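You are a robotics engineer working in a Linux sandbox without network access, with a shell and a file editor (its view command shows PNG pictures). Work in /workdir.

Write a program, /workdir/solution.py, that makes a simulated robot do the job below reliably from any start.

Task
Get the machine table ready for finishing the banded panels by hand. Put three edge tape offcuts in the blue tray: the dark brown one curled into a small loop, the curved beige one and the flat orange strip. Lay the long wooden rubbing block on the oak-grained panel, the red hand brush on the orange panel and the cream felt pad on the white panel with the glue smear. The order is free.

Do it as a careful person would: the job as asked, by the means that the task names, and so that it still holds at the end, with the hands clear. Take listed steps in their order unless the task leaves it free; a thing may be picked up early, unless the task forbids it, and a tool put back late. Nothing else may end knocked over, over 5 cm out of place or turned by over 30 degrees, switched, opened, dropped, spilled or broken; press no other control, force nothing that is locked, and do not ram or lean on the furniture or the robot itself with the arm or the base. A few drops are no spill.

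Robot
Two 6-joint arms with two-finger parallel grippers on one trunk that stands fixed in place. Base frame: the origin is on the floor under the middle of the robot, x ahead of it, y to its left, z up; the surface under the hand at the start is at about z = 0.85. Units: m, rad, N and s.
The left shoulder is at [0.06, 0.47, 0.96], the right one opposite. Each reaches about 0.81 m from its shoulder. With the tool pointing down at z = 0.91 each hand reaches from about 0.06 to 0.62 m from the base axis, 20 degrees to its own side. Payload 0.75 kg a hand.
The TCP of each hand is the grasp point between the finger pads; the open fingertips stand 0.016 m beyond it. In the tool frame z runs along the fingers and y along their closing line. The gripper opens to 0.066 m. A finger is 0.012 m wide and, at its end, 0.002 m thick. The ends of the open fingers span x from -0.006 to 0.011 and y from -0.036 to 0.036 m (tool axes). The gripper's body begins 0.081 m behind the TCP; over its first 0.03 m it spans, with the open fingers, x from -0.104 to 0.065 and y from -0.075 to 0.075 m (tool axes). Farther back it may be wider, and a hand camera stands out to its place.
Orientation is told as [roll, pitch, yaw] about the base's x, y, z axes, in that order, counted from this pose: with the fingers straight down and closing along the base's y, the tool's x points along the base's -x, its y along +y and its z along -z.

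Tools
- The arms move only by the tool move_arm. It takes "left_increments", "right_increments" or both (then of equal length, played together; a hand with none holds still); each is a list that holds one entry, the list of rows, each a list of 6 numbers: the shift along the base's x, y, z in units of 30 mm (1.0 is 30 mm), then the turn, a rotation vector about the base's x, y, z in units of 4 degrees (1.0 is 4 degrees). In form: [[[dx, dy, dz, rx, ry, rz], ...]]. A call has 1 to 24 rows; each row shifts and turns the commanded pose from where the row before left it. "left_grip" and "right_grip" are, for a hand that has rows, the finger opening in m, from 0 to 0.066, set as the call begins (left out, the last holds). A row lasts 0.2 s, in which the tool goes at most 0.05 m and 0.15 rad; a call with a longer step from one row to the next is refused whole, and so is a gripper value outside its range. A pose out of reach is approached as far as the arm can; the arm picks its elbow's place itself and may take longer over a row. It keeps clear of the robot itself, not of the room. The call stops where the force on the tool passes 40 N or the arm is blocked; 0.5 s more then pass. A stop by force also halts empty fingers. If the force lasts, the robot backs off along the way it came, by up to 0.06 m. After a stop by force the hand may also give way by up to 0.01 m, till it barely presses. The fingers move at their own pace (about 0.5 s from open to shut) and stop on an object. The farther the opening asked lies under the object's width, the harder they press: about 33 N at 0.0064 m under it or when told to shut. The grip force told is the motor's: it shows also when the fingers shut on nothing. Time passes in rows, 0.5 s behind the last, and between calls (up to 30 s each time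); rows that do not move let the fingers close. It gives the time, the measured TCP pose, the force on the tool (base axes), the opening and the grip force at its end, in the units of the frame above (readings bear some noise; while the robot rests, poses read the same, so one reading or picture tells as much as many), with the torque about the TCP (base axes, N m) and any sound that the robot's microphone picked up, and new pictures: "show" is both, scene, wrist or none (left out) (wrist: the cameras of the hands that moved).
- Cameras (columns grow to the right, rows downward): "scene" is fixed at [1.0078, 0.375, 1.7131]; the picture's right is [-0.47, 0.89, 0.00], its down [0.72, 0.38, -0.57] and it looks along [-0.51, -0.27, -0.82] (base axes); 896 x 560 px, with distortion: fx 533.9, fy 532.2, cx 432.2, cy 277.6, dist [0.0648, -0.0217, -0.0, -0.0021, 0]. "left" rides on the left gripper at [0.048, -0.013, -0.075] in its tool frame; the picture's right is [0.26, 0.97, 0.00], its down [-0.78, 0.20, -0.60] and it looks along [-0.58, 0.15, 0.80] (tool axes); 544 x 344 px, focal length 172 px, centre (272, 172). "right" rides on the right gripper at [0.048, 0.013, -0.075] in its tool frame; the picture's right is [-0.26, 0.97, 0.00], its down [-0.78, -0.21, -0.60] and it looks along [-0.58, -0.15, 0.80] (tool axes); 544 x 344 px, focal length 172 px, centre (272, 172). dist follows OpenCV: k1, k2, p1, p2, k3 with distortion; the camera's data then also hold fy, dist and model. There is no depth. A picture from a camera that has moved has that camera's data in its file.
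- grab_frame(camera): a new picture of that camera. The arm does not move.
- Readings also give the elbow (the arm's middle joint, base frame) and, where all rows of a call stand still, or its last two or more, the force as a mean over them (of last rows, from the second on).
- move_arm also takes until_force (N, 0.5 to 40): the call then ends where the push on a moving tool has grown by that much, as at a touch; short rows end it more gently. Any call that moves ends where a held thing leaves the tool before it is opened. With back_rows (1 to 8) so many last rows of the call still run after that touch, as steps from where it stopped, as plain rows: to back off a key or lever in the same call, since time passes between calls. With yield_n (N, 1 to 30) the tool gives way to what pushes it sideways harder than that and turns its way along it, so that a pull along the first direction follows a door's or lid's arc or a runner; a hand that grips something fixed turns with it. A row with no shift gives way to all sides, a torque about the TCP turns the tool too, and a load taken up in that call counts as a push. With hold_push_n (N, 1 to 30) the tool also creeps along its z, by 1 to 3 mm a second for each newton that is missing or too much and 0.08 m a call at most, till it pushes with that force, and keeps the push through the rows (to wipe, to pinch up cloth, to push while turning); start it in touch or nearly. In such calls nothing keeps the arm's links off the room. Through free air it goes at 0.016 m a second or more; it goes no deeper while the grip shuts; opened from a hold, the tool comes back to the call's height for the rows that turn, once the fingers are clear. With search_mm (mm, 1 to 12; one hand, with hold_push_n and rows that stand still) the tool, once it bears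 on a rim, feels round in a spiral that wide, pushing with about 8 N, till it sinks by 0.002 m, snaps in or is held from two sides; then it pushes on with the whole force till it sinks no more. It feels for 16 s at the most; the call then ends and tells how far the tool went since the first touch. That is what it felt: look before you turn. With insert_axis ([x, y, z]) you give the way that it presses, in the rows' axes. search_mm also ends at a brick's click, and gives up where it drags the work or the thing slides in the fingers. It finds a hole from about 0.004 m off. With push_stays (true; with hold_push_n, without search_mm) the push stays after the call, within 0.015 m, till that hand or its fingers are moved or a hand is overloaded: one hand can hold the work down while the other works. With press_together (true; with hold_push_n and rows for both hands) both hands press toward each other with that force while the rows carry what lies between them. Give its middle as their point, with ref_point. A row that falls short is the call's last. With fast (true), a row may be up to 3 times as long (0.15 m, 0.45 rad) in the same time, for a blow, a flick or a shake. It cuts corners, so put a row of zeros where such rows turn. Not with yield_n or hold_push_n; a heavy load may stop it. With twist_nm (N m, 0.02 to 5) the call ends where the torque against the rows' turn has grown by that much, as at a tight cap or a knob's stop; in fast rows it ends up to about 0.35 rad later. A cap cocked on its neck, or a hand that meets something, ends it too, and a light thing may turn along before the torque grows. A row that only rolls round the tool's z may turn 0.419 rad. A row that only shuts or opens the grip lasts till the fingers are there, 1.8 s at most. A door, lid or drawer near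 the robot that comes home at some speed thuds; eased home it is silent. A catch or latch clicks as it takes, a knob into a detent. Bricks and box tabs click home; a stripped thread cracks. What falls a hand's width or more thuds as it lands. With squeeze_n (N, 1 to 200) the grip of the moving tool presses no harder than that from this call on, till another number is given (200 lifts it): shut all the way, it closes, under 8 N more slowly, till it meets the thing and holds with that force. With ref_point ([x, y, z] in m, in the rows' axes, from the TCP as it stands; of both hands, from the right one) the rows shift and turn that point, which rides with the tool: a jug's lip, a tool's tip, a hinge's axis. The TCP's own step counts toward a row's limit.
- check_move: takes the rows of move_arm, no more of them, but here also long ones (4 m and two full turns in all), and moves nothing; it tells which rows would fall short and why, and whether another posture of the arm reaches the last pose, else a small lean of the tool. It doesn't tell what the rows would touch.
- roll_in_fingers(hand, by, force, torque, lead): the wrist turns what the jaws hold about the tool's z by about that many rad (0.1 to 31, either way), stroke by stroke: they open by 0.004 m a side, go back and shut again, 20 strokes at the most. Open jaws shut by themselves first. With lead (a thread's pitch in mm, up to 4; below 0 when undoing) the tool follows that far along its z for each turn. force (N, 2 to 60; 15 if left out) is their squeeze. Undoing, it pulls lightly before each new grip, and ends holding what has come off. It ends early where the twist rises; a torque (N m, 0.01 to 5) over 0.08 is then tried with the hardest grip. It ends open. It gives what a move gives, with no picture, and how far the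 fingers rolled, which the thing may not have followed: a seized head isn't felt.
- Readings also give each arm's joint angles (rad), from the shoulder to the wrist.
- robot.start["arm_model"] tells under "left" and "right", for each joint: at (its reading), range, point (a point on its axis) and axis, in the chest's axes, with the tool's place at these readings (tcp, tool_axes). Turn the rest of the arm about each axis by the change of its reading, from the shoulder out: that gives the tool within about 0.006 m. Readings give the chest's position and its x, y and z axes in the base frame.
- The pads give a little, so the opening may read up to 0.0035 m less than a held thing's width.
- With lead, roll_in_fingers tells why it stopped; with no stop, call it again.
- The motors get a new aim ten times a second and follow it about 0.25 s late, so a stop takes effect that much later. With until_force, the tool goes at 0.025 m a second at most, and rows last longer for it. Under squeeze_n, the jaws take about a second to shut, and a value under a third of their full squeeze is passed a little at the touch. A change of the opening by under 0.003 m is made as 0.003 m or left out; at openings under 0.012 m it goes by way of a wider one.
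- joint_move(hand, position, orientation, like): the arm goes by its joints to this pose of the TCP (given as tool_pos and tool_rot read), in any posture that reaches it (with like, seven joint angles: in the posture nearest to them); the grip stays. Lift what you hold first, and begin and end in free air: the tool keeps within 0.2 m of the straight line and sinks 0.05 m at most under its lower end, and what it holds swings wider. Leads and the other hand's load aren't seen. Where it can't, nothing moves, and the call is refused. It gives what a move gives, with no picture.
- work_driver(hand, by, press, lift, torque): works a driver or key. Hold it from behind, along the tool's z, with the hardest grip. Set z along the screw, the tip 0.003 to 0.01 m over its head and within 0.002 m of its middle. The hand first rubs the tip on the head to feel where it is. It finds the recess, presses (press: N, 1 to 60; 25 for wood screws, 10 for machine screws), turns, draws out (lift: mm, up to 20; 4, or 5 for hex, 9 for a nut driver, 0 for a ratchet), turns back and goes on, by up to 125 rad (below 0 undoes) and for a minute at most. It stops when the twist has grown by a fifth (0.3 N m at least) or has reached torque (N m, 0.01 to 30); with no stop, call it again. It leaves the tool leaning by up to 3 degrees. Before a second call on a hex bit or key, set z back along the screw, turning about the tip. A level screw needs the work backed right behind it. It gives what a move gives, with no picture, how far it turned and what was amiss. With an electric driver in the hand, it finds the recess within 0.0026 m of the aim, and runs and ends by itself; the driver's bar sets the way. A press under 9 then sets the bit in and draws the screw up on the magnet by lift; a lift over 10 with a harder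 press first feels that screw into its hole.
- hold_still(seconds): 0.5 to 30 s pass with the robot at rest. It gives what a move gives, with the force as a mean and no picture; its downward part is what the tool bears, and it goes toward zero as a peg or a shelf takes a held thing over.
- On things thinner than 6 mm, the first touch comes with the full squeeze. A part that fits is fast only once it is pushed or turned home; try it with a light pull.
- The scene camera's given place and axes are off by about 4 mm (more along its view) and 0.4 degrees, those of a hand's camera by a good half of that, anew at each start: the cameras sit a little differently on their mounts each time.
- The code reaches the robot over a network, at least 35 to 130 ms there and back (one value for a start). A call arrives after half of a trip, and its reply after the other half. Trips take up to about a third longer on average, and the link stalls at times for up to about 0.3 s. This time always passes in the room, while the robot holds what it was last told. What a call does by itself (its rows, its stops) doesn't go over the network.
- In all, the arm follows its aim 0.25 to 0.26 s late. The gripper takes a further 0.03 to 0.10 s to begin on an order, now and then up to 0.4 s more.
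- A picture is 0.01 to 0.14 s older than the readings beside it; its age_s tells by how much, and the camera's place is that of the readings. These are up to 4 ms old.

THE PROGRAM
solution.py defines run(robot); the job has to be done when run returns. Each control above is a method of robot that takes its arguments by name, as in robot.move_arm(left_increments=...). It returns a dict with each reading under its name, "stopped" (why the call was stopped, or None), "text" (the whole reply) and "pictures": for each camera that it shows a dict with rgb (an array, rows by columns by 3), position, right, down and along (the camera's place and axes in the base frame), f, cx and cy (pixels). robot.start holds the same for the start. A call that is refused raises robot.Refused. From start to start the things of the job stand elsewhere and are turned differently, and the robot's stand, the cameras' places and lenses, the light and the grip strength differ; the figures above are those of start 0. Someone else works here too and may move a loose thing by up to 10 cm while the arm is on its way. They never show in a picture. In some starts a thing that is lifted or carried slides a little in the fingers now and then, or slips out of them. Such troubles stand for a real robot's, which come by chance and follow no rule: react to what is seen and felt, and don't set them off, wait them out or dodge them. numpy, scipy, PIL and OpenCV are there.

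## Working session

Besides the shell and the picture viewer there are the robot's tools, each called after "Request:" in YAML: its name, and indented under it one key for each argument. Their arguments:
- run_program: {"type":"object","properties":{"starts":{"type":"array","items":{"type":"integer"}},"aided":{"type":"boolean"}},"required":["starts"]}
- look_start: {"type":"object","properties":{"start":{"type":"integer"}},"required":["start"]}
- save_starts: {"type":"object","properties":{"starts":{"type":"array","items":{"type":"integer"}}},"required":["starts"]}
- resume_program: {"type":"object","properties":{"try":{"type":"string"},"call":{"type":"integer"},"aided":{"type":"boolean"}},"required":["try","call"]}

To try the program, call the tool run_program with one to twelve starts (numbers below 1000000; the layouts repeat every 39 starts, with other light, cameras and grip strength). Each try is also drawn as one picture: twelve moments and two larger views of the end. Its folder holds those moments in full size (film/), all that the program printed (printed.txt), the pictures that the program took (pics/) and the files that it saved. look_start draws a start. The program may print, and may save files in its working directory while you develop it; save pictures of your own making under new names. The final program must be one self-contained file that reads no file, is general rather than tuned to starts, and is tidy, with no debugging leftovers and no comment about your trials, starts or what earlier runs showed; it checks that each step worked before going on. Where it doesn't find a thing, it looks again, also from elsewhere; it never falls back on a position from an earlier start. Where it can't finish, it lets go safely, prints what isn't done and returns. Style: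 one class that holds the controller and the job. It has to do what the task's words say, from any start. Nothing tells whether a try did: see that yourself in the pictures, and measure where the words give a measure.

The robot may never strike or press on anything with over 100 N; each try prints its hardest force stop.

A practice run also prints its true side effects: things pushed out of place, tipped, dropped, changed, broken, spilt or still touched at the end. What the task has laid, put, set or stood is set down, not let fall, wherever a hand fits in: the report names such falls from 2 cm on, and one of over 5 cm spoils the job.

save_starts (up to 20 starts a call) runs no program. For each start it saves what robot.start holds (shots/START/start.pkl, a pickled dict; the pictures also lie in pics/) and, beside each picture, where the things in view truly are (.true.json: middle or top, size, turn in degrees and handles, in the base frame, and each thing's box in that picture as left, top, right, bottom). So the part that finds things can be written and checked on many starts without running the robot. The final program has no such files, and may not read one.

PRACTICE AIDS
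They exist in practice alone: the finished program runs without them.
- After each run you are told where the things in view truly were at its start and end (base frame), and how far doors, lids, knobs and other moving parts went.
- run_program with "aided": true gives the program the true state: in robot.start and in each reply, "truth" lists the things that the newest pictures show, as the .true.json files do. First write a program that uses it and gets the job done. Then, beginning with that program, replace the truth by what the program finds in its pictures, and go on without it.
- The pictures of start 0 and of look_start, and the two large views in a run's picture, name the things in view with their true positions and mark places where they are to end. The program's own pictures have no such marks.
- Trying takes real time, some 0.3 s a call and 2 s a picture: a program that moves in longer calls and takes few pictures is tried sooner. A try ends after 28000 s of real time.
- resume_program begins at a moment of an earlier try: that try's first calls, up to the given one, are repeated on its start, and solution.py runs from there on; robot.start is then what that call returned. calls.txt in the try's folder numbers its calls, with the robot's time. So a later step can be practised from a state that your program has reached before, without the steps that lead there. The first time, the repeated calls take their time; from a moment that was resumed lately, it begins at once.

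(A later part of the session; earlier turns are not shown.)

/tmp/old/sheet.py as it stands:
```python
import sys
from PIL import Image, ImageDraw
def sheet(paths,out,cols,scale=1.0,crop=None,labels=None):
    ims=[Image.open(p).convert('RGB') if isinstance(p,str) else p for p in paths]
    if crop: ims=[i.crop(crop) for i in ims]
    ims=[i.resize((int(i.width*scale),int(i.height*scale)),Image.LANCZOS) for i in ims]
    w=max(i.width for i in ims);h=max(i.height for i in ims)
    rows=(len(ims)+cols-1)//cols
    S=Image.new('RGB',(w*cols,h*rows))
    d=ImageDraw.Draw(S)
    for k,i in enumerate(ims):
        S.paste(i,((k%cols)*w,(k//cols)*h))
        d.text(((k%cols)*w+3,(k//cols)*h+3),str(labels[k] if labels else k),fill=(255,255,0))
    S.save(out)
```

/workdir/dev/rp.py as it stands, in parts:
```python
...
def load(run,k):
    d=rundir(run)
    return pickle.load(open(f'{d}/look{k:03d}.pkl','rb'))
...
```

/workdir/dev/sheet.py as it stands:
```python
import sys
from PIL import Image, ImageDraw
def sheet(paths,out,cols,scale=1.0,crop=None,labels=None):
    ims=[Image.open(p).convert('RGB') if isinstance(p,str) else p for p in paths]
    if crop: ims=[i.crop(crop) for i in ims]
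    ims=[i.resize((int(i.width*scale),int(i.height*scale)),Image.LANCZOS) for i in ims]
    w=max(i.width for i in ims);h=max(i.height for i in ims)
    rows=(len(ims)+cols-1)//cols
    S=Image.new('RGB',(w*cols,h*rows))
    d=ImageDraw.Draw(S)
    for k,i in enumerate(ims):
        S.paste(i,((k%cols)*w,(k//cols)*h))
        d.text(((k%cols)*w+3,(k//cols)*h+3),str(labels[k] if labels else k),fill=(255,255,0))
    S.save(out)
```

Request:
run_program:
  starts: [224,225,226,227,228,229,230,231,232,233,234,235]
  aided: false

```text
start 224: the program ran to its end; ended at 304 s after 201 calls; force stops 0; side effects: none; picture: runs/037_start224/film.png
truly, at the start (base frame, m): curled dark offcut middle [0.427, 0.174, 0.859], turned 62.0 degrees; blue offcut tray middle [0.525, -0.04, 0.872], turned 90.0 degrees; curled tape offcut middle [0.279, -0.026, 0.861], turned -119.0 degrees; wooden rubbing block middle [0.421, -0.256, 0.866], turned 168.0 degrees; oak drawer panel middle [0.695, -0.14, 0.859], turned 90.0 degrees; hand brush middle [0.501, 0.389, 0.889], turned -88.0 degrees; orange shelf panel middle [0.766, 0.197, 0.859], turned -132.0 degrees; hard felt pad middle [0.356, -0.16, 0.862], turned -151.0 degrees; white door panel middle [0.534, -0.431, 0.859], turned -178.0 degrees; tape offcut middle [0.545, -0.185, 0.85], turned 15.0 degrees; tape offcut middle [0.486, -0.027, 0.854], turned 90.0 degrees; tape offcut middle [0.511, -0.039, 0.854], turned 90.0 degrees; tape offcut middle [0.538, -0.031, 0.854], turned 90.0 degrees; tool drawer middle [0.362, -0.247, 0.677], slid to 0.0 (shut 0.0, open 0.34); spares drawer middle [0.362, 0.213, 0.677], slid to 0.0 (shut 0.0, open 0.34); part label middle [0.695, -0.14, 0.868], turned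 90.0 degrees
truly, at the end (base frame, m): curled dark offcut middle [0.543, -0.007, 0.864], turned 119.0 degrees; blue offcut tray middle [0.525, -0.04, 0.872], turned 90.0 degrees; curled tape offcut middle [0.489, -0.055, 0.866], turned -104.0 degrees; wooden rubbing block middle [0.693, -0.169, 0.884], turned -135.0 degrees; oak drawer panel middle [0.695, -0.14, 0.859], turned 90.0 degrees; hand brush middle [0.762, 0.164, 0.907], turned -176.0 degrees; orange shelf panel middle [0.766, 0.197, 0.859], turned -132.0 degrees; hard felt pad middle [0.534, -0.432, 0.88], turned -178.0 degrees; white door panel middle [0.534, -0.431, 0.859], turned -178.0 degrees; tape offcut middle [0.542, -0.068, 0.855], turned 2.0 degrees; glue pot lid middle [0.62, 0.49, 0.976], turned to -0.0 degrees (shut 0.0, open 105.0); pressure roller middle [0.63, 0.358, 0.884], turned to 0.0 degrees (shut 0.0, open 360.0); ring spanner middle [0.433, 0.723, 0.854], turned -155.0 degrees; tool drawer middle [0.362, -0.247, 0.677], slid to 0.0 (shut 0.0, open 0.34); glue roller middle [0.686, 0.372, 0.884], turned to 0.0 degrees (shut 0.0, open 360.0); spares drawer middle [0.362, 0.213, 0.677], slid to 0.0 (shut 0.0, open 0.34)
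truly, parts that move: tool drawer slides from 0 (shut) to 340 (open) mm: 0 at the start, 0 to 0 on the way, 0 at the end; spares drawer slides from 0 (shut) to 340 (open) mm: 0 at the start, 0 to 0 on the way, 0 at the end; glue pot lid turns from 0 (shut) to 105 (open) degrees: -0 at the start, -0 to -0 on the way, -0 at the end; pressure roller turns from 0 (shut) to 360 (open) degrees: 0 at the start, 0 to 0 on the way, 0 at the end; glue roller turns from 0 (shut) to 360 (open) degrees: 0 at the start, 0 to 0 on the way, 0 at the end
Trying again: the pad is not where it was seen.
Done: all six things are seen in their places.

start 225: the program ran to its end; ended at 293 s after 198 calls; force stops 0; side effects: none; picture: runs/037_start225/film.png
truly, at the start (base frame, m): curled dark offcut middle [0.355, 0.167, 0.859], turned 17.0 degrees; blue offcut tray middle [0.42, -0.035, 0.872], turned 90.0 degrees; curled tape offcut middle [0.273, -0.022, 0.861], turned -49.0 degrees; wooden rubbing block middle [0.397, -0.272, 0.866], turned 2.0 degrees; oak drawer panel middle [0.59, -0.135, 0.859], turned 90.0 degrees; hand brush middle [0.326, 0.303, 0.889], turned -16.0 degrees; orange shelf panel middle [0.702, 0.167, 0.859], turned -157.0 degrees; hard felt pad middle [0.26, -0.152, 0.862], turned -45.0 degrees; white door panel middle [0.43, -0.385, 0.859], turned 0.0 degrees; tape offcut middle [0.35, -0.217, 0.85], turned -179.0 degrees; tape offcut middle [0.381, -0.022, 0.854], turned 90.0 degrees; tape offcut middle [0.406, -0.034, 0.854], turned 90.0 degrees; tape offcut middle [0.433, -0.026, 0.854], turned 90.0 degrees; shelf label middle [0.613, 0.172, 0.868], turned -157.0 degrees; part label middle [0.59, -0.135, 0.868],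 turned 90.0 degrees
truly, at the end (base frame, m): curled dark offcut middle [0.433, -0.022, 0.865], turned -51.0 degrees; blue offcut tray middle [0.42, -0.035, 0.872], turned 90.0 degrees; curled tape offcut middle [0.379, -0.043, 0.866], turned -101.0 degrees; wooden rubbing block middle [0.575, -0.154, 0.884], turned -113.0 degrees; oak drawer panel middle [0.59, -0.135, 0.859], turned 90.0 degrees; hand brush middle [0.683, 0.177, 0.907], turned -179.0 degrees; orange shelf panel middle [0.702, 0.167, 0.859], turned -157.0 degrees; hard felt pad middle [0.429, -0.385, 0.88], turned -53.0 degrees; white door panel middle [0.43, -0.385, 0.859], turned 0.0 degrees; tape offcut middle [0.419, -0.049, 0.855], turned 179.0 degrees; glue pot lid middle [0.62, 0.54, 0.976], turned to -0.0 degrees (shut 0.0, open 105.0); pressure roller middle [0.63, 0.408, 0.884], turned to 0.0 degrees (shut 0.0, open 360.0); spares drawer middle [0.362, 0.263, 0.677], slid to 0.0 (shut 0.0, open 0.34); glue roller middle [0.686, 0.422, 0.884], turned to 0.0 degrees (shut 0.0, open 360.0); shelf label middle [0.613, 0.172, 0.868], turned -157.0 degrees; tape offcut middle [0.406, -0.034, 0.854], turned 90.0 degrees
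truly, parts that move: glue pot lid turns from 0 (shut) to 105 (open) degrees: -0 at the start, -0 to -0 on the way, -0 at the end; pressure roller turns from 0 (shut) to 360 (open) degrees: 0 at the start, 0 to 0 on the way, 0 at the end; spares drawer slides from 0 (shut) to 340 (open) mm: 0 at the start, 0 to 0 on the way, 0 at the end; glue roller turns from 0 (shut) to 360 (open) degrees: 0 at the start, 0 to 0 on the way, 0 at the end; tool drawer slides from 0 (shut) to 340 (open) mm: 0 at the start, 0 to 0 on the way, 0 at the end
Done: all six things are seen in their places.

start 226: the program ran to its end; ended at 259 s after 170 calls; force stops 0; side effects: none; picture: runs/037_start226/film.png
truly, at the start (base frame, m): curled dark offcut middle [0.36, 0.06, 0.859], turned -45.0 degrees; blue offcut tray middle [0.508, -0.09, 0.872], turned 90.0 degrees; curled tape offcut middle [0.286, -0.057, 0.861], turned 179.0 degrees; wooden rubbing block middle [0.455, -0.311, 0.866], turned 4.0 degrees; oak drawer panel middle [0.678, -0.19, 0.859], turned 90.0 degrees; hand brush middle [0.435, 0.287, 0.889], turned -47.0 degrees; orange shelf panel middle [0.72, 0.121, 0.859], turned 179.0 degrees; hard felt pad middle [0.314, -0.207, 0.862], turned 102.0 degrees; white door panel middle [0.414, -0.466, 0.859], turned -16.0 degrees; tape offcut middle [0.485, -0.225, 0.85], turned 124.0 degrees; tape offcut middle [0.469, -0.077, 0.854], turned 90.0 degrees; tape offcut middle [0.494, -0.089, 0.854], turned 90.0 degrees; tape offcut middle [0.521, -0.081, 0.854], turned 90.0 degrees; spares drawer middle [0.362, 0.163, 0.677], slid to 0.0 (shut 0.0, open 0.34); shelf label middle [0.64, 0.162, 0.868], turned 179.0 degrees
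truly, at the end (base frame, m): curled dark offcut middle [0.531, -0.061, 0.864], turned -94.0 degrees; blue offcut tray middle [0.508, -0.09, 0.872], turned 90.0 degrees; curled tape offcut middle [0.474, -0.098, 0.866], turned -104.0 degrees; wooden rubbing block middle [0.679, -0.21, 0.884], turned 52.0 degrees; oak drawer panel middle [0.678, -0.19, 0.859], turned 90.0 degrees; hand brush middle [0.623, 0.153, 0.907], turned -46.0 degrees; orange shelf panel middle [0.72, 0.121, 0.859], turned 179.0 degrees; hard felt pad middle [0.414, -0.466, 0.88], turned 52.0 degrees; white door panel middle [0.414, -0.466, 0.859], turned -16.0 degrees; tape offcut middle [0.528, -0.091, 0.855], turned 180.0 degrees; glue pot lid middle [0.62, 0.44, 0.976], turned to -0.0 degrees (shut 0.0, open 105.0); emergency stop button middle [0.411, 0.64, 1.3], slid to 0.0 (shut 0.0, open 0.008); ring spanner middle [0.433, 0.673, 0.854], turned -155.0 degrees; pressure roller middle [0.63, 0.308, 0.884], turned to 0.0 degrees (shut 0.0, open 360.0); tool drawer middle [0.362, -0.297, 0.677], slid to 0.0 (shut 0.0, open 0.34); tape offcut middle [0.469, -0.077, 0.854], turned 90.0 degrees
truly, parts that move: spares drawer slides from 0 (shut) to 340 (open) mm: 0 at the start, 0 to 0 on the way, 0 at the end; glue pot lid turns from 0 (shut) to 105 (open) degrees: -0 at the start, -0 to -0 on the way, -0 at the end; emergency stop button slides from 0 (shut) to 8 (open) mm: 0 at the start, 0 to 0 on the way, 0 at the end; pressure roller turns from 0 (shut) to 360 (open) degrees: 0 at the start, 0 to 0 on the way, 0 at the end; tool drawer slides from 0 (shut) to 340 (open) mm: 0 at the start, 0 to 0 on the way, 0 at the end; glue roller turns from 0 (shut) to 360 (open) degrees: 0 at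 the start, 0 to 0 on the way, 0 at the end
Done: all six things are seen in their places.

start 227: the program ran to its end; ended at 468 s after 312 calls; force stops 0; side effects: offcut tray was pushed out of place; picture: runs/037_start227/film.png
truly, at the start (base frame, m): curled dark offcut middle [0.311, 0.02, 0.859], turned -12.0 degrees; blue offcut tray middle [0.472, -0.052, 0.872], turned 105.0 degrees; curled tape offcut middle [0.319, -0.1, 0.861], turned -28.0 degrees; wooden rubbing block middle [0.422, -0.304, 0.866], turned 171.0 degrees; oak drawer panel middle [0.695, -0.19, 0.859], turned 90.0 degrees; hand brush middle [0.347, 0.209, 0.889], turned -14.0 degrees; orange shelf panel middle [0.699, 0.174, 0.859], turned 173.0 degrees; hard felt pad middle [0.313, -0.211, 0.862], turned -170.0 degrees; white door panel middle [0.535, -0.44, 0.859], turned 0.0 degrees; tape offcut middle [0.43, -0.218, 0.85], turned -69.0 degrees; tape offcut middle [0.431, -0.05, 0.854], turned 105.0 degrees; tape offcut middle [0.458, -0.055, 0.854], turned 105.0 degrees; tape offcut middle [0.482, -0.04, 0.854], turned 105.0 degrees; part label middle [0.695, -0.19, 0.868], turned 90.0 degrees; tool drawer middle [0.362, -0.297, 0.677], slid to 0.0 (shut 0.0, open 0.34); spares drawer middle [0.362, 0.163, 0.677], slid to 0.0 (shut 0.0, open 0.34)
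truly, at the end (base frame, m): curled dark offcut middle [0.435, -0.013, 0.864], turned -28.0 degrees; blue offcut tray middle [0.418, -0.056, 0.872], turned 79.0 degrees; curled tape offcut middle [0.374, -0.068, 0.866], turned -117.0 degrees; wooden rubbing block middle [0.694, -0.209, 0.884], turned -135.0 degrees; oak drawer panel middle [0.695, -0.19, 0.859], turned 90.0 degrees; hand brush middle [0.639, 0.199, 0.907], turned -38.0 degrees; orange shelf panel middle [0.699, 0.174, 0.859], turned 173.0 degrees; hard felt pad middle [0.522, -0.439, 0.88], turned 150.0 degrees; white door panel middle [0.535, -0.44, 0.859], turned 0.0 degrees; tape offcut middle [0.435, -0.064, 0.855], turned -4.0 degrees; glue pot lid middle [0.62, 0.44, 0.976], turned to -0.0 degrees (shut 0.0, open 105.0); ring spanner middle [0.433, 0.673, 0.854], turned -155.0 degrees; pressure roller middle [0.63, 0.308, 0.884], turned to 0.0 degrees (shut 0.0, open 360.0); tool drawer middle [0.362, -0.297, 0.677], slid to 0.0 (shut 0.0, open 0.34); shelf label middle [0.625, 0.224, 0.868], turned 173.0 degrees; tape offcut middle [0.405, -0.053, 0.854], turned 80.0 degrees
truly, parts that move: tool drawer slides from 0 (shut) to 340 (open) mm: 0 at the start, 0 to 0 on the way, 0 at the end; spares drawer slides from 0 (shut) to 340 (open) mm: 0 at the start, 0 to 0 on the way, 0 at the end; glue pot lid turns from 0 (shut) to 105 (open) degrees: -0 at the start, -0 to -0 on the way, -0 at the end; pressure roller turns from 0 (shut) to 360 (open) degrees: 0 at the start, 0 to 0 on the way, 0 at the end; main switch turns from 0 (shut) to 60 (open) degrees: 60 at the start, 60 to 60 on the way, 60 at the end; glue roller turns from 0 (shut) to 360 (open) degrees: 0 at the start, 0 to 0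 on the way, 0 at the end
Trying again: the block has moved.
Trying again: the block did not get down to its place.
Trying again: the block did not get down to its place.
Trying again: the block did not get down to its place.
Trying again: the block did not get down to its place.
Trying again: the block did not get down to its place.
Trying again: the block could not be laid from this grip.
Trying again: the fingers shut beside the strip.
Done: all six things are seen in their places.

start 228: the program ran to its end; ended at 343 s after 211 calls; force stops 0; side effects: none; picture: runs/037_start228/film.png
truly, at the start (base frame, m): curled dark offcut middle [0.445, 0.208, 0.859], turned -17.0 degrees; blue offcut tray middle [0.455, 0.01, 0.872], turned 90.0 degrees; curled tape offcut middle [0.267, 0.073, 0.861], turned 51.0 degrees; wooden rubbing block middle [0.398, -0.199, 0.866], turned -16.0 degrees; oak drawer panel middle [0.625, -0.09, 0.859], turned 90.0 degrees; hand brush middle [0.376, 0.339, 0.889], turned 18.0 degrees; orange shelf panel middle [0.735, 0.233, 0.859], turned 0.0 degrees; hard felt pad middle [0.308, -0.092, 0.862], turned -173.0 degrees; white door panel middle [0.465, -0.34, 0.859], turned 0.0 degrees; tape offcut middle [0.489, -0.105, 0.85], turned -172.0 degrees; tape offcut middle [0.416, 0.023, 0.854], turned 90.0 degrees; tape offcut middle [0.441, 0.011, 0.854], turned 90.0 degrees; tape offcut middle [0.468, 0.019, 0.854], turned 90.0 degrees; part label middle [0.625, -0.09, 0.868], turned 90.0 degrees; tool drawer middle [0.362, -0.197, 0.677], slid to 0.0 (shut 0.0, open 0.34); spares drawer middle [0.362, 0.263, 0.677], slid to 0.0 (shut 0.0, open 0.34)
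truly, at the end (base frame, m): curled dark offcut middle [0.47, 0.016, 0.864], turned -55.0 degrees; blue offcut tray middle [0.455, 0.017, 0.872], turned 91.0 degrees; curled tape offcut middle [0.413, 0.027, 0.866], turned -99.0 degrees; wooden rubbing block middle [0.624, -0.111, 0.884], turned 52.0 degrees; oak drawer panel middle [0.625, -0.09, 0.859], turned 90.0 degrees; hand brush middle [0.733, 0.238, 0.907], turned 159.0 degrees; orange shelf panel middle [0.735, 0.233, 0.859], turned 0.0 degrees; hard felt pad middle [0.466, -0.338, 0.88], turned 150.0 degrees; white door panel middle [0.465, -0.34, 0.859], turned 0.0 degrees; tape offcut middle [0.447, 0.033, 0.855], turned 97.0 degrees; glue pot lid middle [0.62, 0.54, 0.976], turned to -0.0 degrees (shut 0.0, open 105.0); pressure roller middle [0.63, 0.408, 0.884], turned to 0.0 degrees (shut 0.0, open 360.0); spares drawer middle [0.362, 0.263, 0.677], slid to 0.0 (shut 0.0, open 0.34); emergency stop button middle [0.411, 0.74, 1.3], slid to 0.0 (shut 0.0, open 0.008); glue roller middle [0.686, 0.422, 0.884], turned to 0.0 degrees (shut 0.0, open 360.0); tape offcut middle [0.416, 0.027, 0.854], turned 91.0 degrees
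truly, parts that move: tool drawer slides from 0 (shut) to 340 (open) mm: 0 at the start, 0 to 0 on the way, 0 at the end; spares drawer slides from 0 (shut) to 340 (open) mm: 0 at the start, 0 to 0 on the way, 0 at the end; glue pot lid turns from 0 (shut) to 105 (open) degrees: -0 at the start, -0 to -0 on the way, -0 at the end; pressure roller turns from 0 (shut) to 360 (open) degrees: 0 at the start, 0 to 0 on the way, 0 at the end; emergency stop button slides from 0 (shut) to 8 (open) mm: 0 at the start, 0 to 0 on the way, 0 at the end; glue roller turns from 0 (shut) to 360 (open) degrees: 0 at the start, 0 to 0 on the way, 0 at the end; wing screw turns from 0 (shut) to 180 (open) degrees: 0 at the start, 0 to 0 on the way, 0 at the end
Trying again: the block has moved.
Done: all six things are seen in their places.

start 229: the program ran to its end; ended at 282 s after 188 calls; force stops 0; side effects: none; picture: runs/037_start229/film.png
truly, at the start (base frame, m): curled dark offcut middle [0.341, 0.297, 0.859], turned -68.0 degrees; blue offcut tray middle [0.441, 0.01, 0.872], turned 90.0 degrees; curled tape offcut middle [0.322, 0.062, 0.861], turned -102.0 degrees; wooden rubbing block middle [0.387, -0.187, 0.866], turned 180.0 degrees; oak drawer panel middle [0.611, -0.09, 0.859], turned 90.0 degrees; hand brush middle [0.439, 0.356, 0.889], turned -89.0 degrees; orange shelf panel middle [0.677, 0.242, 0.859], turned 168.0 degrees; hard felt pad middle [0.303, -0.092, 0.862], turned -86.0 degrees; white door panel middle [0.484, -0.348, 0.859], turned -165.0 degrees; tape offcut middle [0.435, -0.14, 0.85], turned 179.0 degrees; tape offcut middle [0.402, 0.023, 0.854], turned 90.0 degrees; tape offcut middle [0.427, 0.011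, 0.854], turned 90.0 degrees; tape offcut middle [0.454, 0.019, 0.854], turned 90.0 degrees; part label middle [0.611, -0.09, 0.868], turned 90.0 degrees; tool drawer middle [0.412, -0.197, 0.677], slid to 0.0 (shut 0.0, open 0.34)
truly, at the end (base frame, m): curled dark offcut middle [0.458, -0.023, 0.864], turned -77.0 degrees; blue offcut tray middle [0.441, 0.008, 0.872], turned 90.0 degrees; curled tape offcut middle [0.409, 0.016, 0.866], turned -103.0 degrees; wooden rubbing block middle [0.611, -0.12, 0.884], turned -127.0 degrees; oak drawer panel middle [0.611, -0.09, 0.859], turned 90.0 degrees; hand brush middle [0.685, 0.241, 0.907], turned 175.0 degrees; orange shelf panel middle [0.677, 0.242, 0.859], turned 168.0 degrees; hard felt pad middle [0.484, -0.349, 0.88], turned -135.0 degrees; white door panel middle [0.484, -0.348, 0.859], turned -165.0 degrees; tape offcut middle [0.45, 0.027, 0.855], turned -94.0 degrees; shelf label middle [0.607, 0.298, 0.868], turned 168.0 degrees; glue pot lid middle [0.67, 0.54, 0.976], turned to -0.0 degrees (shut 0.0, open 105.0); pressure roller middle [0.68, 0.408, 0.884], turned to 0.0 degrees (shut 0.0, open 360.0); spares drawer middle [0.412, 0.263, 0.677], slid to 0.0 (shut 0.0, open 0.34)
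truly, parts that move: tool drawer slides from 0 (shut) to 340 (open) mm: 0 at the start, 0 to 0 on the way, 0 at the end; glue pot lid turns from 0 (shut) to 105 (open) degrees: -0 at the start, -0 to -0 on the way, -0 at the end; pressure roller turns from 0 (shut) to 360 (open) degrees: 0 at the start, 0 to 0 on the way, 0 at the end; spares drawer slides from 0 (shut) to 340 (open) mm: 0 at the start, 0 to 0 on the way, 0 at the end; glue roller turns from 0 (shut) to 360 (open) degrees: 0 at the start, 0 to 0 on the way, 0 at the end; emergency stop button slides from 0 (shut) to 8 (open) mm: 0 at the start, 0 to 0 on the way, 0 at the end
Done: all six things are seen in their places.

start 230: the program ran to its end; ended at 285 s after 181 calls; force stops 0; side effects: none; picture: runs/037_start230/film.png
truly, at the start (base frame, m): curled dark offcut middle [0.311, 0.168, 0.859], turned 97.0 degrees; blue offcut tray middle [0.457, 0.038, 0.872], turned -95.0 degrees; curled tape offcut middle [0.305, 0.054, 0.861], turned -162.0 degrees; wooden rubbing block middle [0.424, -0.21, 0.866], turned 0.0 degrees; oak drawer panel middle [0.634, -0.09, 0.859], turned 90.0 degrees; hand brush middle [0.358, 0.284, 0.889], turned -11.0 degrees; orange shelf panel middle [0.748, 0.231, 0.859], turned 93.0 degrees; hard felt pad middle [0.262, -0.14, 0.862], turned -170.0 degrees; white door panel middle [0.474, -0.34, 0.859], turned 0.0 degrees; tape offcut middle [0.439, -0.124, 0.85], turned 162.0 degrees; tape offcut middle [0.444, 0.03, 0.854], turned -95.0 degrees; tape offcut middle [0.471, 0.036, 0.854], turned -95.0 degrees; tape offcut middle [0.495, 0.022, 0.854], turned -95.0 degrees; part label middle [0.634, -0.09, 0.868], turned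 90.0 degrees; tool drawer middle [0.362, -0.197, 0.677], slid to 0.0 (shut 0.0, open 0.34); spares drawer middle [0.362, 0.263, 0.677], slid to 0.0 (shut 0.0, open 0.34)
truly, at the end (base frame, m): curled dark offcut middle [0.477, 0.036, 0.865], turned 109.0 degrees; blue offcut tray middle [0.457, 0.038, 0.872], turned -95.0 degrees; curled tape offcut middle [0.424, 0.046, 0.865], turned -110.0 degrees; wooden rubbing block middle [0.636, -0.12, 0.884], turned 53.0 degrees; oak drawer panel middle [0.634, -0.09, 0.859], turned 90.0 degrees; hand brush middle [0.686, 0.299, 0.907], turned -13.0 degrees; orange shelf panel middle [0.748, 0.231, 0.859], turned 93.0 degrees; hard felt pad middle [0.475, -0.34, 0.88], turned 150.0 degrees; white door panel middle [0.474, -0.34, 0.859], turned 0.0 degrees; tape offcut middle [0.462, 0.056, 0.855], turned -99.0 degrees; glue pot lid middle [0.62, 0.54, 0.976], turned to -0.0 degrees (shut 0.0, open 105.0); pressure roller middle [0.63, 0.408, 0.884], turned to 0.0 degrees (shut 0.0, open 360.0); spares drawer middle [0.362, 0.263, 0.677], slid to 0.0 (shut 0.0, open 0.34); glue roller middle [0.686, 0.422, 0.884], turned to 0.0 degrees (shut 0.0, open 360.0); ring spanner middle [0.433, 0.773, 0.854], turned -155.0 degrees
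truly, parts that move: tool drawer slides from 0 (shut) to 340 (open) mm: 0 at the start, 0 to 0 on the way, 0 at the end; spares drawer slides from 0 (shut) to 340 (open) mm: 0 at the start, 0 to 0 on the way, 0 at the end; glue pot lid turns from 0 (shut) to 105 (open) degrees: -0 at the start, -0 to -0 on the way, -0 at the end; pressure roller turns from 0 (shut) to 360 (open) degrees: 0 at the start, 0 to 0 on the way, 0 at the end; glue roller turns from 0 (shut) to 360 (open) degrees: 0 at the start, 0 to 0 on the way, 0 at the end; wing screw turns from 0 (shut) to 180 (open) degrees: 0 at the start, 0 to 0 on the way, 0 at the end
Done: all six things are seen in their places.

start 231: the program ran to its end; ended at 282 s after 190 calls; force stops 0; side effects: none; picture: runs/037_start231/film.png
truly, at the start (base frame, m): curled dark offcut middle [0.336, 0.464, 0.859], turned -35.0 degrees; blue offcut tray middle [0.477, 0.165, 0.872], turned 2.0 degrees; curled tape offcut middle [0.35, 0.292, 0.861], turned -175.0 degrees; wooden rubbing block middle [0.445, -0.013, 0.866], turned 3.0 degrees; oak drawer panel middle [0.665, 0.11, 0.859], turned 90.0 degrees; hand brush middle [0.496, 0.476, 0.889], turned -106.0 degrees; orange shelf panel middle [0.766, 0.404, 0.859], turned -151.0 degrees; hard felt pad middle [0.266, 0.142, 0.862], turned 108.0 degrees; white door panel middle [0.429, -0.154, 0.859], turned 172.0 degrees; tape offcut middle [0.45, 0.049, 0.85], turned -8.0 degrees; tape offcut middle [0.488, 0.205, 0.854], turned 2.0 degrees; tape offcut middle [0.477, 0.179, 0.854], turned 2.0 degrees; tape offcut middle [0.487, 0.153, 0.854], turned 2.0 degrees; shelf label middle [0.677, 0.4, 0.868], turned -151.0 degrees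; pressure roller middle [0.63, 0.608, 0.884], turned to 0.0 degrees (shut 0.0, open 360.0)
truly, at the end (base frame, m): curled dark offcut middle [0.489, 0.147, 0.865], turned -25.0 degrees; blue offcut tray middle [0.477, 0.165, 0.872], turned 2.0 degrees; curled tape offcut middle [0.459, 0.207, 0.866], turned 169.0 degrees; wooden rubbing block middle [0.665, 0.136, 0.884], turned -60.0 degrees; oak drawer panel middle [0.665, 0.11, 0.859], turned 90.0 degrees; hand brush middle [0.752, 0.406, 0.907], turned -173.0 degrees; orange shelf panel middle [0.766, 0.404, 0.859], turned -151.0 degrees; hard felt pad middle [0.438, -0.157, 0.88], turned 59.0 degrees; white door panel middle [0.429, -0.154, 0.859], turned 172.0 degrees; tape offcut middle [0.468, 0.165, 0.855], turned 17.0 degrees; tape offcut middle [0.488, 0.205, 0.854], turned 2.0 degrees; tape offcut middle [0.477, 0.179, 0.854], turned 2.0 degrees; tape offcut middle [0.487, 0.153, 0.854], turned 2.0 degrees; spares drawer middle [0.362, 0.463, 0.677], slid to 0.0 (shut 0.0, open 0.34); pressure roller middle [0.63, 0.608, 0.884], turned to 0.0 degrees (shut 0.0, open 360.0)
truly, parts that move: pressure roller turns from 0 (shut) to 360 (open) degrees: 0 at the start, 0 to 0 on the way, 0 at the end; spares drawer slides from 0 (shut) to 340 (open) mm: 0 at the start, 0 to 0 on the way, 0 at the end; glue roller turns from 0 (shut) to 360 (open) degrees: 0 at the start, 0 to 0 on the way, 0 at the end; tool drawer slides from 0 (shut) to 340 (open) mm: 0 at the start, 0 to 0 on the way, 0 at the end; glue pot lid turns from 0 (shut) to 105 (open) degrees: -0 at the start, -0 to -0 on the way, -0 at the end
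Done: all six things are seen in their places.

start 232: the program ran to its end; ended at 376 s after 253 calls; force stops 0; side effects: none; picture: runs/037_start232/film.png
truly, at the start (base frame, m): curled dark offcut middle [0.51, 0.203, 0.859], turned -161.0 degrees; blue offcut tray middle [0.514, -0.031, 0.872], turned -90.0 degrees; curled tape offcut middle [0.266, -0.023, 0.861], turned 83.0 degrees; wooden rubbing block middle [0.464, -0.21, 0.866], turned 0.0 degrees; oak drawer panel middle [0.674, -0.09, 0.859], turned 90.0 degrees; hand brush middle [0.497, 0.407, 0.889], turned -87.0 degrees; orange shelf panel middle [0.779, 0.224, 0.859], turned 166.0 degrees; hard felt pad middle [0.316, -0.174, 0.862], turned -84.0 degrees; white door panel middle [0.599, -0.34, 0.859], turned 174.0 degrees; tape offcut middle [0.406, -0.104, 0.85], turned 112.0 degrees; ring spanner middle [0.433, 0.773, 0.854], turned -155.0 degrees; green tie film roll middle [0.491, 0.85, 0.886], turned 0.0 degrees; tape offcut middle [0.501, -0.04, 0.854], turned -90.0 degrees; tape offcut middle [0.528, -0.032, 0.854], turned -90.0 degrees; glue pot lid middle [0.62, 0.54, 0.976], turned to -0.0 degrees (shut 0.0, open 105.0); tape offcut middle [0.553, -0.044, 0.854], turned -90.0 degrees
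truly, at the end (base frame, m): curled dark offcut middle [0.49, -0.008, 0.864], turned 86.0 degrees; blue offcut tray middle [0.514, -0.032, 0.872], turned -90.0 degrees; curled tape offcut middle [0.529, -0.052, 0.866], turned 53.0 degrees; wooden rubbing block middle [0.675, -0.172, 0.884], turned 30.0 degrees; oak drawer panel middle [0.674, -0.09, 0.859], turned 90.0 degrees; hand brush middle [0.783, 0.234, 0.907], turned 178.0 degrees; orange shelf panel middle [0.779, 0.224, 0.859], turned 166.0 degrees; hard felt pad middle [0.589, -0.339, 0.88], turned -148.0 degrees; white door panel middle [0.599, -0.341, 0.859], turned 174.0 degrees; tape offcut middle [0.534, -0.048, 0.855], turned -170.0 degrees; glue pot lid middle [0.62, 0.54, 0.976], turned to -0.0 degrees (shut 0.0, open 105.0); pressure roller middle [0.63, 0.408, 0.884], turned to 0.0 degrees (shut 0.0, open 360.0); spares drawer middle [0.362, 0.263, 0.677], slid to 0.0 (shut 0.0, open 0.34); glue roller middle [0.686, 0.422, 0.884], turned to 0.0 degrees (shut 0.0, open 360.0); tool drawer middle [0.362, -0.197, 0.677], slid to 0.0 (shut 0.0, open 0.34); ring spanner middle [0.433, 0.773, 0.854], turned -155.0 degrees
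truly, parts that move: glue pot lid turns from 0 (shut) to 105 (open) degrees: -0 at the start, -0 to -0 on the way, -0 at the end; pressure roller turns from 0 (shut) to 360 (open) degrees: 0 at the start, 0 to 0 on the way, 0 at the end; tool drawer slides from 0 (shut) to 340 (open) mm: 0 at the start, 0 to 0 on the way, 0 at the end; glue roller turns from 0 (shut) to 360 (open) degrees: 0 at the start, 0 to 0 on the way, 0 at the end; spares drawer slides from 0 (shut) to 340 (open) mm: 0 at the start, 0 to 0 on the way, 0 at the end; emergency stop button slides from 0 (shut) to 8 (open) mm: 0 at the start, 0 to 0 on the way, 0 at the end
Trying again: the orange panel has moved.
Trying again: the brush has shifted in the fingers.
Trying again: stopped in row 16 (right hand): the held thing left the tool; the commanded pose is now the measured one.
Trying again: the curve has moved.
Done: all six things are seen in their places.

start 233: the program ran to its end; ended at 318 s after 197 calls; force stops 0; side effects: none; picture: runs/037_start233/film.png
truly, at the start (base frame, m): curled dark offcut middle [0.337, 0.189, 0.859], turned 23.0 degrees; blue offcut tray middle [0.499, 0.01, 0.872], turned 90.0 degrees; curled tape offcut middle [0.356, 0.043, 0.861], turned -146.0 degrees; wooden rubbing block middle [0.47, -0.182, 0.866], turned 1.0 degrees; oak drawer panel middle [0.669, -0.09, 0.859], turned 90.0 degrees; hand brush middle [0.371, 0.391, 0.889], turned -76.0 degrees; orange shelf panel middle [0.625, 0.274, 0.859], turned 139.0 degrees; hard felt pad middle [0.322, -0.108, 0.862], turned 49.0 degrees; white door panel middle [0.551, -0.348, 0.859], turned 171.0 degrees; tape offcut middle [0.533, -0.122, 0.85], turned -25.0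 degrees; tape offcut middle [0.46, 0.023, 0.854], turned 90.0 degrees; tape offcut middle [0.485, 0.011, 0.854], turned 90.0 degrees; tape offcut middle [0.512, 0.019, 0.854], turned 90.0 degrees
truly, at the end (base frame, m): curled dark offcut middle [0.497, 0.024, 0.876], turned -57.0 degrees; blue offcut tray middle [0.499, 0.01, 0.872], turned 90.0 degrees; curled tape offcut middle [0.47, -0.004, 0.866], turned -117.0 degrees; wooden rubbing block middle [0.67, -0.13, 0.884], turned 52.0 degrees; oak drawer panel middle [0.669, -0.09, 0.859], turned 90.0 degrees; hand brush middle [0.639, 0.269, 0.907], turned 162.0 degrees; orange shelf panel middle [0.625, 0.274, 0.859], turned 139.0 degrees; hard felt pad middle [0.553, -0.347, 0.88], turned 6.0 degrees; white door panel middle [0.551, -0.348, 0.859], turned 171.0 degrees; tape offcut middle [0.515, 0.016, 0.855], turned 53.0 degrees; shelf label middle [0.591, 0.357, 0.868], turned 139.0 degrees; glue pot lid middle [0.67, 0.54, 0.976], turned to -0.0 degrees (shut 0.0, open 105.0); pressure roller middle [0.68, 0.408, 0.884], turned to 0.0 degrees (shut 0.0, open 360.0); spares drawer middle [0.412, 0.263, 0.677], slid to 0.0 (shut 0.0, open 0.34)
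truly, parts that move: glue pot lid turns from 0 (shut) to 105 (open) degrees: -0 at the start, -0 to -0 on the way, -0 at the end; pressure roller turns from 0 (shut) to 360 (open) degrees: 0 at the start, 0 to 0 on the way, 0 at the end; spares drawer slides from 0 (shut) to 340 (open) mm: 0 at the start, 0 to 0 on the way, 0 at the end; glue roller turns from 0 (shut) to 360 (open) degrees: 0 at the start, 0 to 0 on the way, 0 at the end; tool drawer slides from 0 (shut) to 340 (open) mm: 0 at the start, 0 to 0 on the way, 0 at the end
Done: all six things are seen in their places.

start 234: the program ran to its end; ended at 291 s after 179 calls; force stops 0; side effects: none; picture: runs/037_start234/film.png
truly, at the start (base frame, m): curled dark offcut middle [0.299, 0.152, 0.859], turned -147.0 degrees; blue offcut tray middle [0.42, -0.04, 0.872], turned 90.0 degrees; curled tape offcut middle [0.258, 0.021, 0.861], turned 83.0 degrees; wooden rubbing block middle [0.308, -0.231, 0.866], turned -2.0 degrees; oak drawer panel middle [0.59, -0.14, 0.859], turned 90.0 degrees; hand brush middle [0.391, 0.303, 0.889], turned -88.0 degrees; orange shelf panel middle [0.631, 0.205, 0.859], turned -155.0 degrees; hard felt pad middle [0.318, -0.152, 0.862], turned -91.0 degrees; white door panel middle [0.43, -0.39, 0.859], turned 0.0 degrees; tape offcut middle [0.464, -0.191, 0.85], turned -40.0 degrees; tape offcut middle [0.381, -0.027, 0.854], turned 90.0 degrees; tape offcut middle [0.406, -0.039, 0.854], turned 90.0 degrees; tape offcut middle [0.433, -0.031, 0.854], turned 90.0 degrees; shelf label middle [0.542, 0.207, 0.868], turned -155.0 degrees; part label middle [0.59, -0.14, 0.868], turned 90.0 degrees; tool drawer middle [0.362, -0.197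, 0.677], slid to 0.0 (shut 0.0, open 0.34)
truly, at the end (base frame, m): curled dark offcut middle [0.403, -0.033, 0.865], turned 120.0 degrees; blue offcut tray middle [0.42, -0.04, 0.872], turned 90.0 degrees; curled tape offcut middle [0.462, -0.052, 0.866], turned 77.0 degrees; wooden rubbing block middle [0.59, -0.14, 0.885], turned 52.0 degrees; oak drawer panel middle [0.59, -0.14, 0.859], turned 90.0 degrees; hand brush middle [0.638, 0.203, 0.907], turned -178.0 degrees; orange shelf panel middle [0.631, 0.205, 0.859], turned -155.0 degrees; hard felt pad middle [0.43, -0.392, 0.88], turned -135.0 degrees; white door panel middle [0.43, -0.39, 0.859], turned 0.0 degrees; tape offcut middle [0.437, -0.046, 0.855], turned 0.0 degrees; glue pot lid middle [0.62, 0.54, 0.976], turned to -0.0 degrees (shut 0.0, open 105.0); shelf label middle [0.542, 0.207, 0.868], turned -155.0 degrees; pressure roller middle [0.63, 0.408, 0.884], turned to 0.0 degrees (shut 0.0, open 360.0); spares drawer middle [0.362, 0.263, 0.677], slid to 0.0 (shut 0.0, open 0.34); tape offcut middle [0.406, -0.039, 0.854], turned 90.0 degrees; tape offcut middle [0.381, -0.027, 0.854], turned 90.0 degrees
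truly, parts that move: tool drawer slides from 0 (shut) to 340 (open) mm: 0 at the start, 0 to 0 on the way, 0 at the end; glue pot lid turns from 0 (shut) to 105 (open) degrees: -0 at the start, -0 to -0 on the way, -0 at the end; pressure roller turns from 0 (shut) to 360 (open) degrees: 0 at the start, 0 to 0 on the way, 0 at the end; spares drawer slides from 0 (shut) to 340 (open) mm: 0 at the start, 0 to 0 on the way, 0 at the end; glue roller turns from 0 (shut) to 360 (open) degrees: 0 at the start, 0 to 0 on the way, 0 at the end
Done: all six things are seen in their places.

start 235: the program ran to its end; ended at 282 s after 192 calls; force stops 0; side effects: none; picture: runs/037_start235/film.png
truly, at the start (base frame, m): curled dark offcut middle [0.402, 0.125, 0.859], turned -129.0 degrees; blue offcut tray middle [0.46, -0.04, 0.872], turned 90.0 degrees; curled tape offcut middle [0.291, -0.02, 0.861], turned -156.0 degrees; wooden rubbing block middle [0.42, -0.26, 0.866], turned 0.0 degrees; oak drawer panel middle [0.63, -0.14, 0.859], turned 90.0 degrees; hand brush middle [0.386, 0.368, 0.889], turned -26.0 degrees; orange shelf panel middle [0.716, 0.169, 0.859], turned 35.0 degrees; hard felt pad middle [0.285, -0.178, 0.862], turned 124.0 degrees; white door panel middle [0.47, -0.39, 0.859], turned 0.0 degrees; tape offcut middle [0.476, -0.177, 0.85], turned -79.0 degrees; tape offcut middle [0.421, -0.027, 0.854], turned 90.0 degrees; tape offcut middle [0.446, -0.039, 0.854], turned 90.0 degrees; tape offcut middle [0.473, -0.031, 0.854], turned 90.0 degrees; part label middle [0.63, -0.14, 0.868], turned 90.0 degrees; tool drawer middle [0.362, -0.247, 0.677], slid to 0.0 (shut 0.0, open 0.34); spares drawer middle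 [0.362, 0.213, 0.677], slid to 0.0 (shut 0.0, open 0.34)
truly, at the end (base frame, m): curled dark offcut middle [0.477, -0.025, 0.865], turned 112.0 degrees; blue offcut tray middle [0.46, -0.04, 0.872], turned 90.0 degrees; curled tape offcut middle [0.425, -0.044, 0.866], turned -104.0 degrees; wooden rubbing block middle [0.63, -0.151, 0.884], turned 53.0 degrees; oak drawer panel middle [0.63, -0.14, 0.859], turned 90.0 degrees; hand brush middle [0.62, 0.149, 0.907], turned -18.0 degrees; orange shelf panel middle [0.716, 0.169, 0.859], turned 35.0 degrees; hard felt pad middle [0.47, -0.391, 0.88], turned 127.0 degrees; white door panel middle [0.47, -0.39, 0.859], turned 0.0 degrees; tape offcut middle [0.482, -0.047, 0.855], turned 1.0 degrees; glue pot lid middle [0.62, 0.49, 0.976], turned to -0.0 degrees (shut 0.0, open 105.0); pressure roller middle [0.63, 0.358, 0.884], turned to 0.0 degrees (shut 0.0, open 360.0); ring spanner middle [0.433, 0.723, 0.854], turned -155.0 degrees; tool drawer middle [0.362, -0.247, 0.677], slid to 0.0 (shut 0.0, open 0.34); glue roller middle [0.686, 0.372, 0.884], turned to 0.0 degrees (shut 0.0, open 360.0); spares drawer middle [0.362, 0.213, 0.677], slid to 0.0 (shut 0.0, open 0.34)
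truly, parts that move: tool drawer slides from 0 (shut) to 340 (open) mm: 0 at the start, 0 to 0 on the way, 0 at the end; spares drawer slides from 0 (shut) to 340 (open) mm: 0 at the start, 0 to 0 on the way, 0 at the end; glue pot lid turns from 0 (shut) to 105 (open) degrees: -0 at the start, -0 to -0 on the way, -0 at the end; pressure roller turns from 0 (shut) to 360 (open) degrees: 0 at the start, 0 to 0 on the way, 0 at the end; glue roller turns from 0 (shut) to 360 (open) degrees: 0 at the start, 0 to 0 on the way, 0 at the end; main switch turns from 0 (shut) to 60 (open) degrees: 60 at the start, 60 to 60 on the way, 60 at the end
Done: all six things are seen in their places.
```

View /workdir/runs/037_start227/film.png

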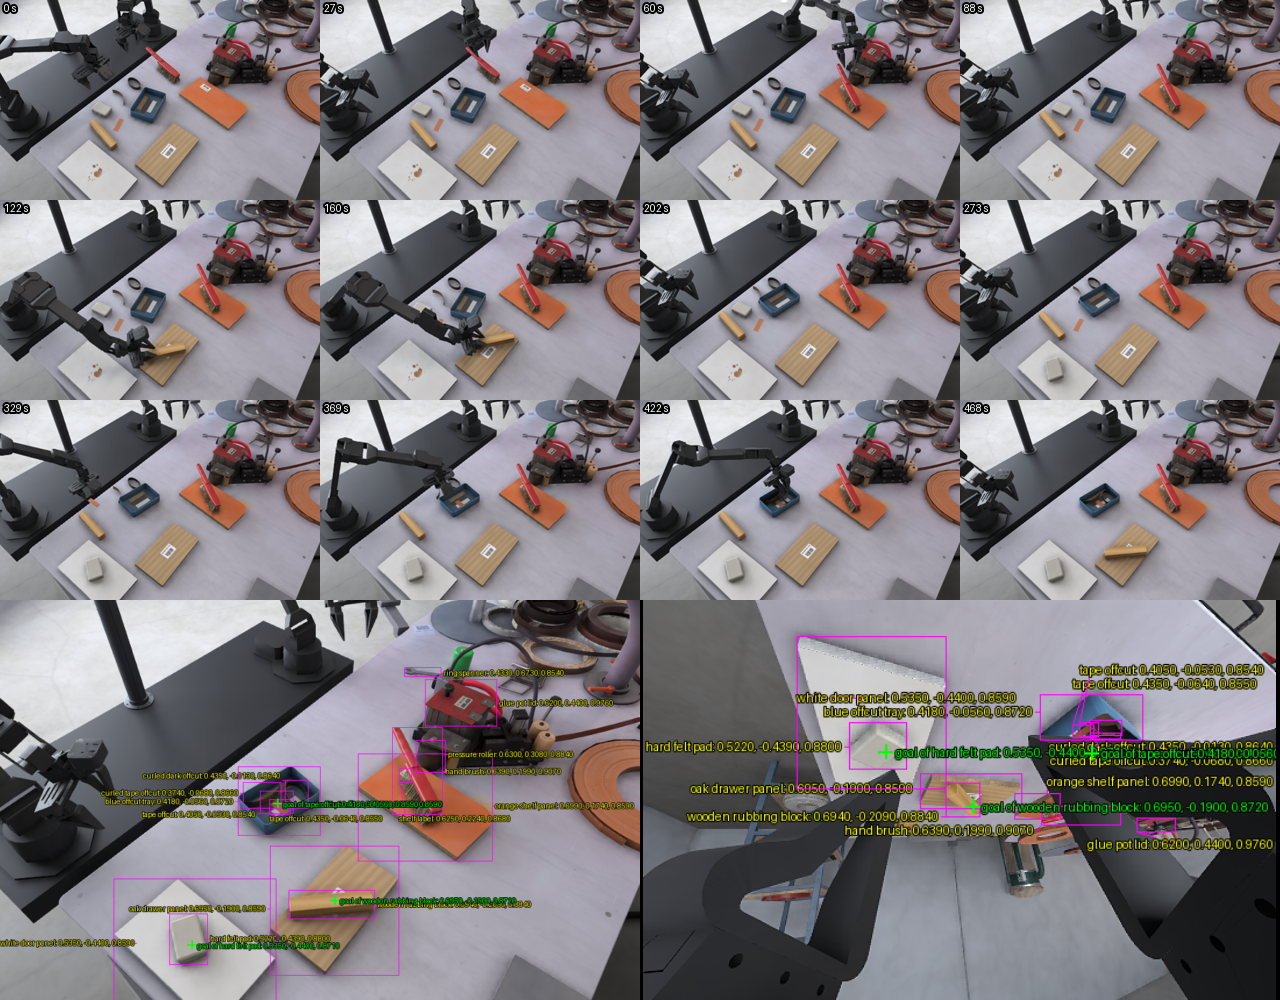

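```bash
cd /workdir && cp solution.py dev/final_037.py; ls runs/037_start227/pics/*.png | xargs -n1 basename | sed 's/.png//; s/_right/r/; s/_left/l/; s/_scene/S/' | tr '\n' ' '
```

```text
000l 000r 000S 008S 009l 011r 012S 016l 019l 024l 028l 034l 045l 046S 053r 055r 058r 064S 065l 066r 067S 071r 074r 080r 085r 090r 094S 095r 098r 104r 108S 109r 112r 118r 122S 123r 126r 128r 134S 135r 138r 144r 150S 151r 155r 166S 167l 168r 169S 172r 176r 180r 184r 187r 193r 194S 197r 201r 213S 214l 215r 216S 219r 224r 229r 231r 234r 238r 239S 243r 247r 252r 255r 257r 263r 264S 267r 271r 276r 280r 283r 288r 289S 292r 296r 304r 307r 310r 315r 316S 319r 321r 325r 330r 335r 341r 344S 345l 346r 
```

```bash
cd /workdir && python - <<'E'
import sys, json; sys.path.insert(0,'dev')
from sheet import sheet
d='runs/037_start227/pics/'
n=['074_right','080_right','085_right','090_right','095_right','104_right','118_right','128_right','144_right','151_right','155_right','168_right']
for x in n:
    j=json.load(open(d+x+'.json')); print(x,[round(v,3) for v in j['position']],[round(v,2) for v in j['along']])
sheet([d+x+'.png' for x in n],'dev/s.png',4,0.72,labels=n)
n=['094_scene','108_scene','122_scene','134_scene','150_scene','166_scene']
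sheet([d+x+'.png' for x in n],'dev/s2.png',3,1.1,crop=(180,180,620,540),labels=n)
E
```

```text
074_right [0.474, -0.33, 0.929] [-0.95, 0.24, -0.19]
080_right [0.478, -0.332, 0.924] [-0.95, 0.24, -0.2]
085_right [0.602, -0.302, 0.964] [0.69, 0.69, -0.22]
090_right [0.597, -0.302, 0.915] [0.68, 0.73, -0.04]
095_right [0.597, -0.304, 0.909] [0.68, 0.73, -0.05]
104_right [0.592, -0.265, 0.906] [0.68, 0.74, -0.02]
118_right [0.603, -0.341, 0.912] [0.57, 0.81, -0.11]
128_right [0.592, -0.234, 0.913] [0.68, 0.73, -0.1]
144_right [0.611, -0.31, 0.911] [0.47, 0.87, -0.12]
151_right [0.612, -0.309, 0.91] [0.46, 0.88, -0.12]
155_right [0.478, -0.331, 0.991] [-0.96, 0.24, -0.18]
168_right [0.226, -0.434, 1.11] [0.81, 0.38, -0.45]
```

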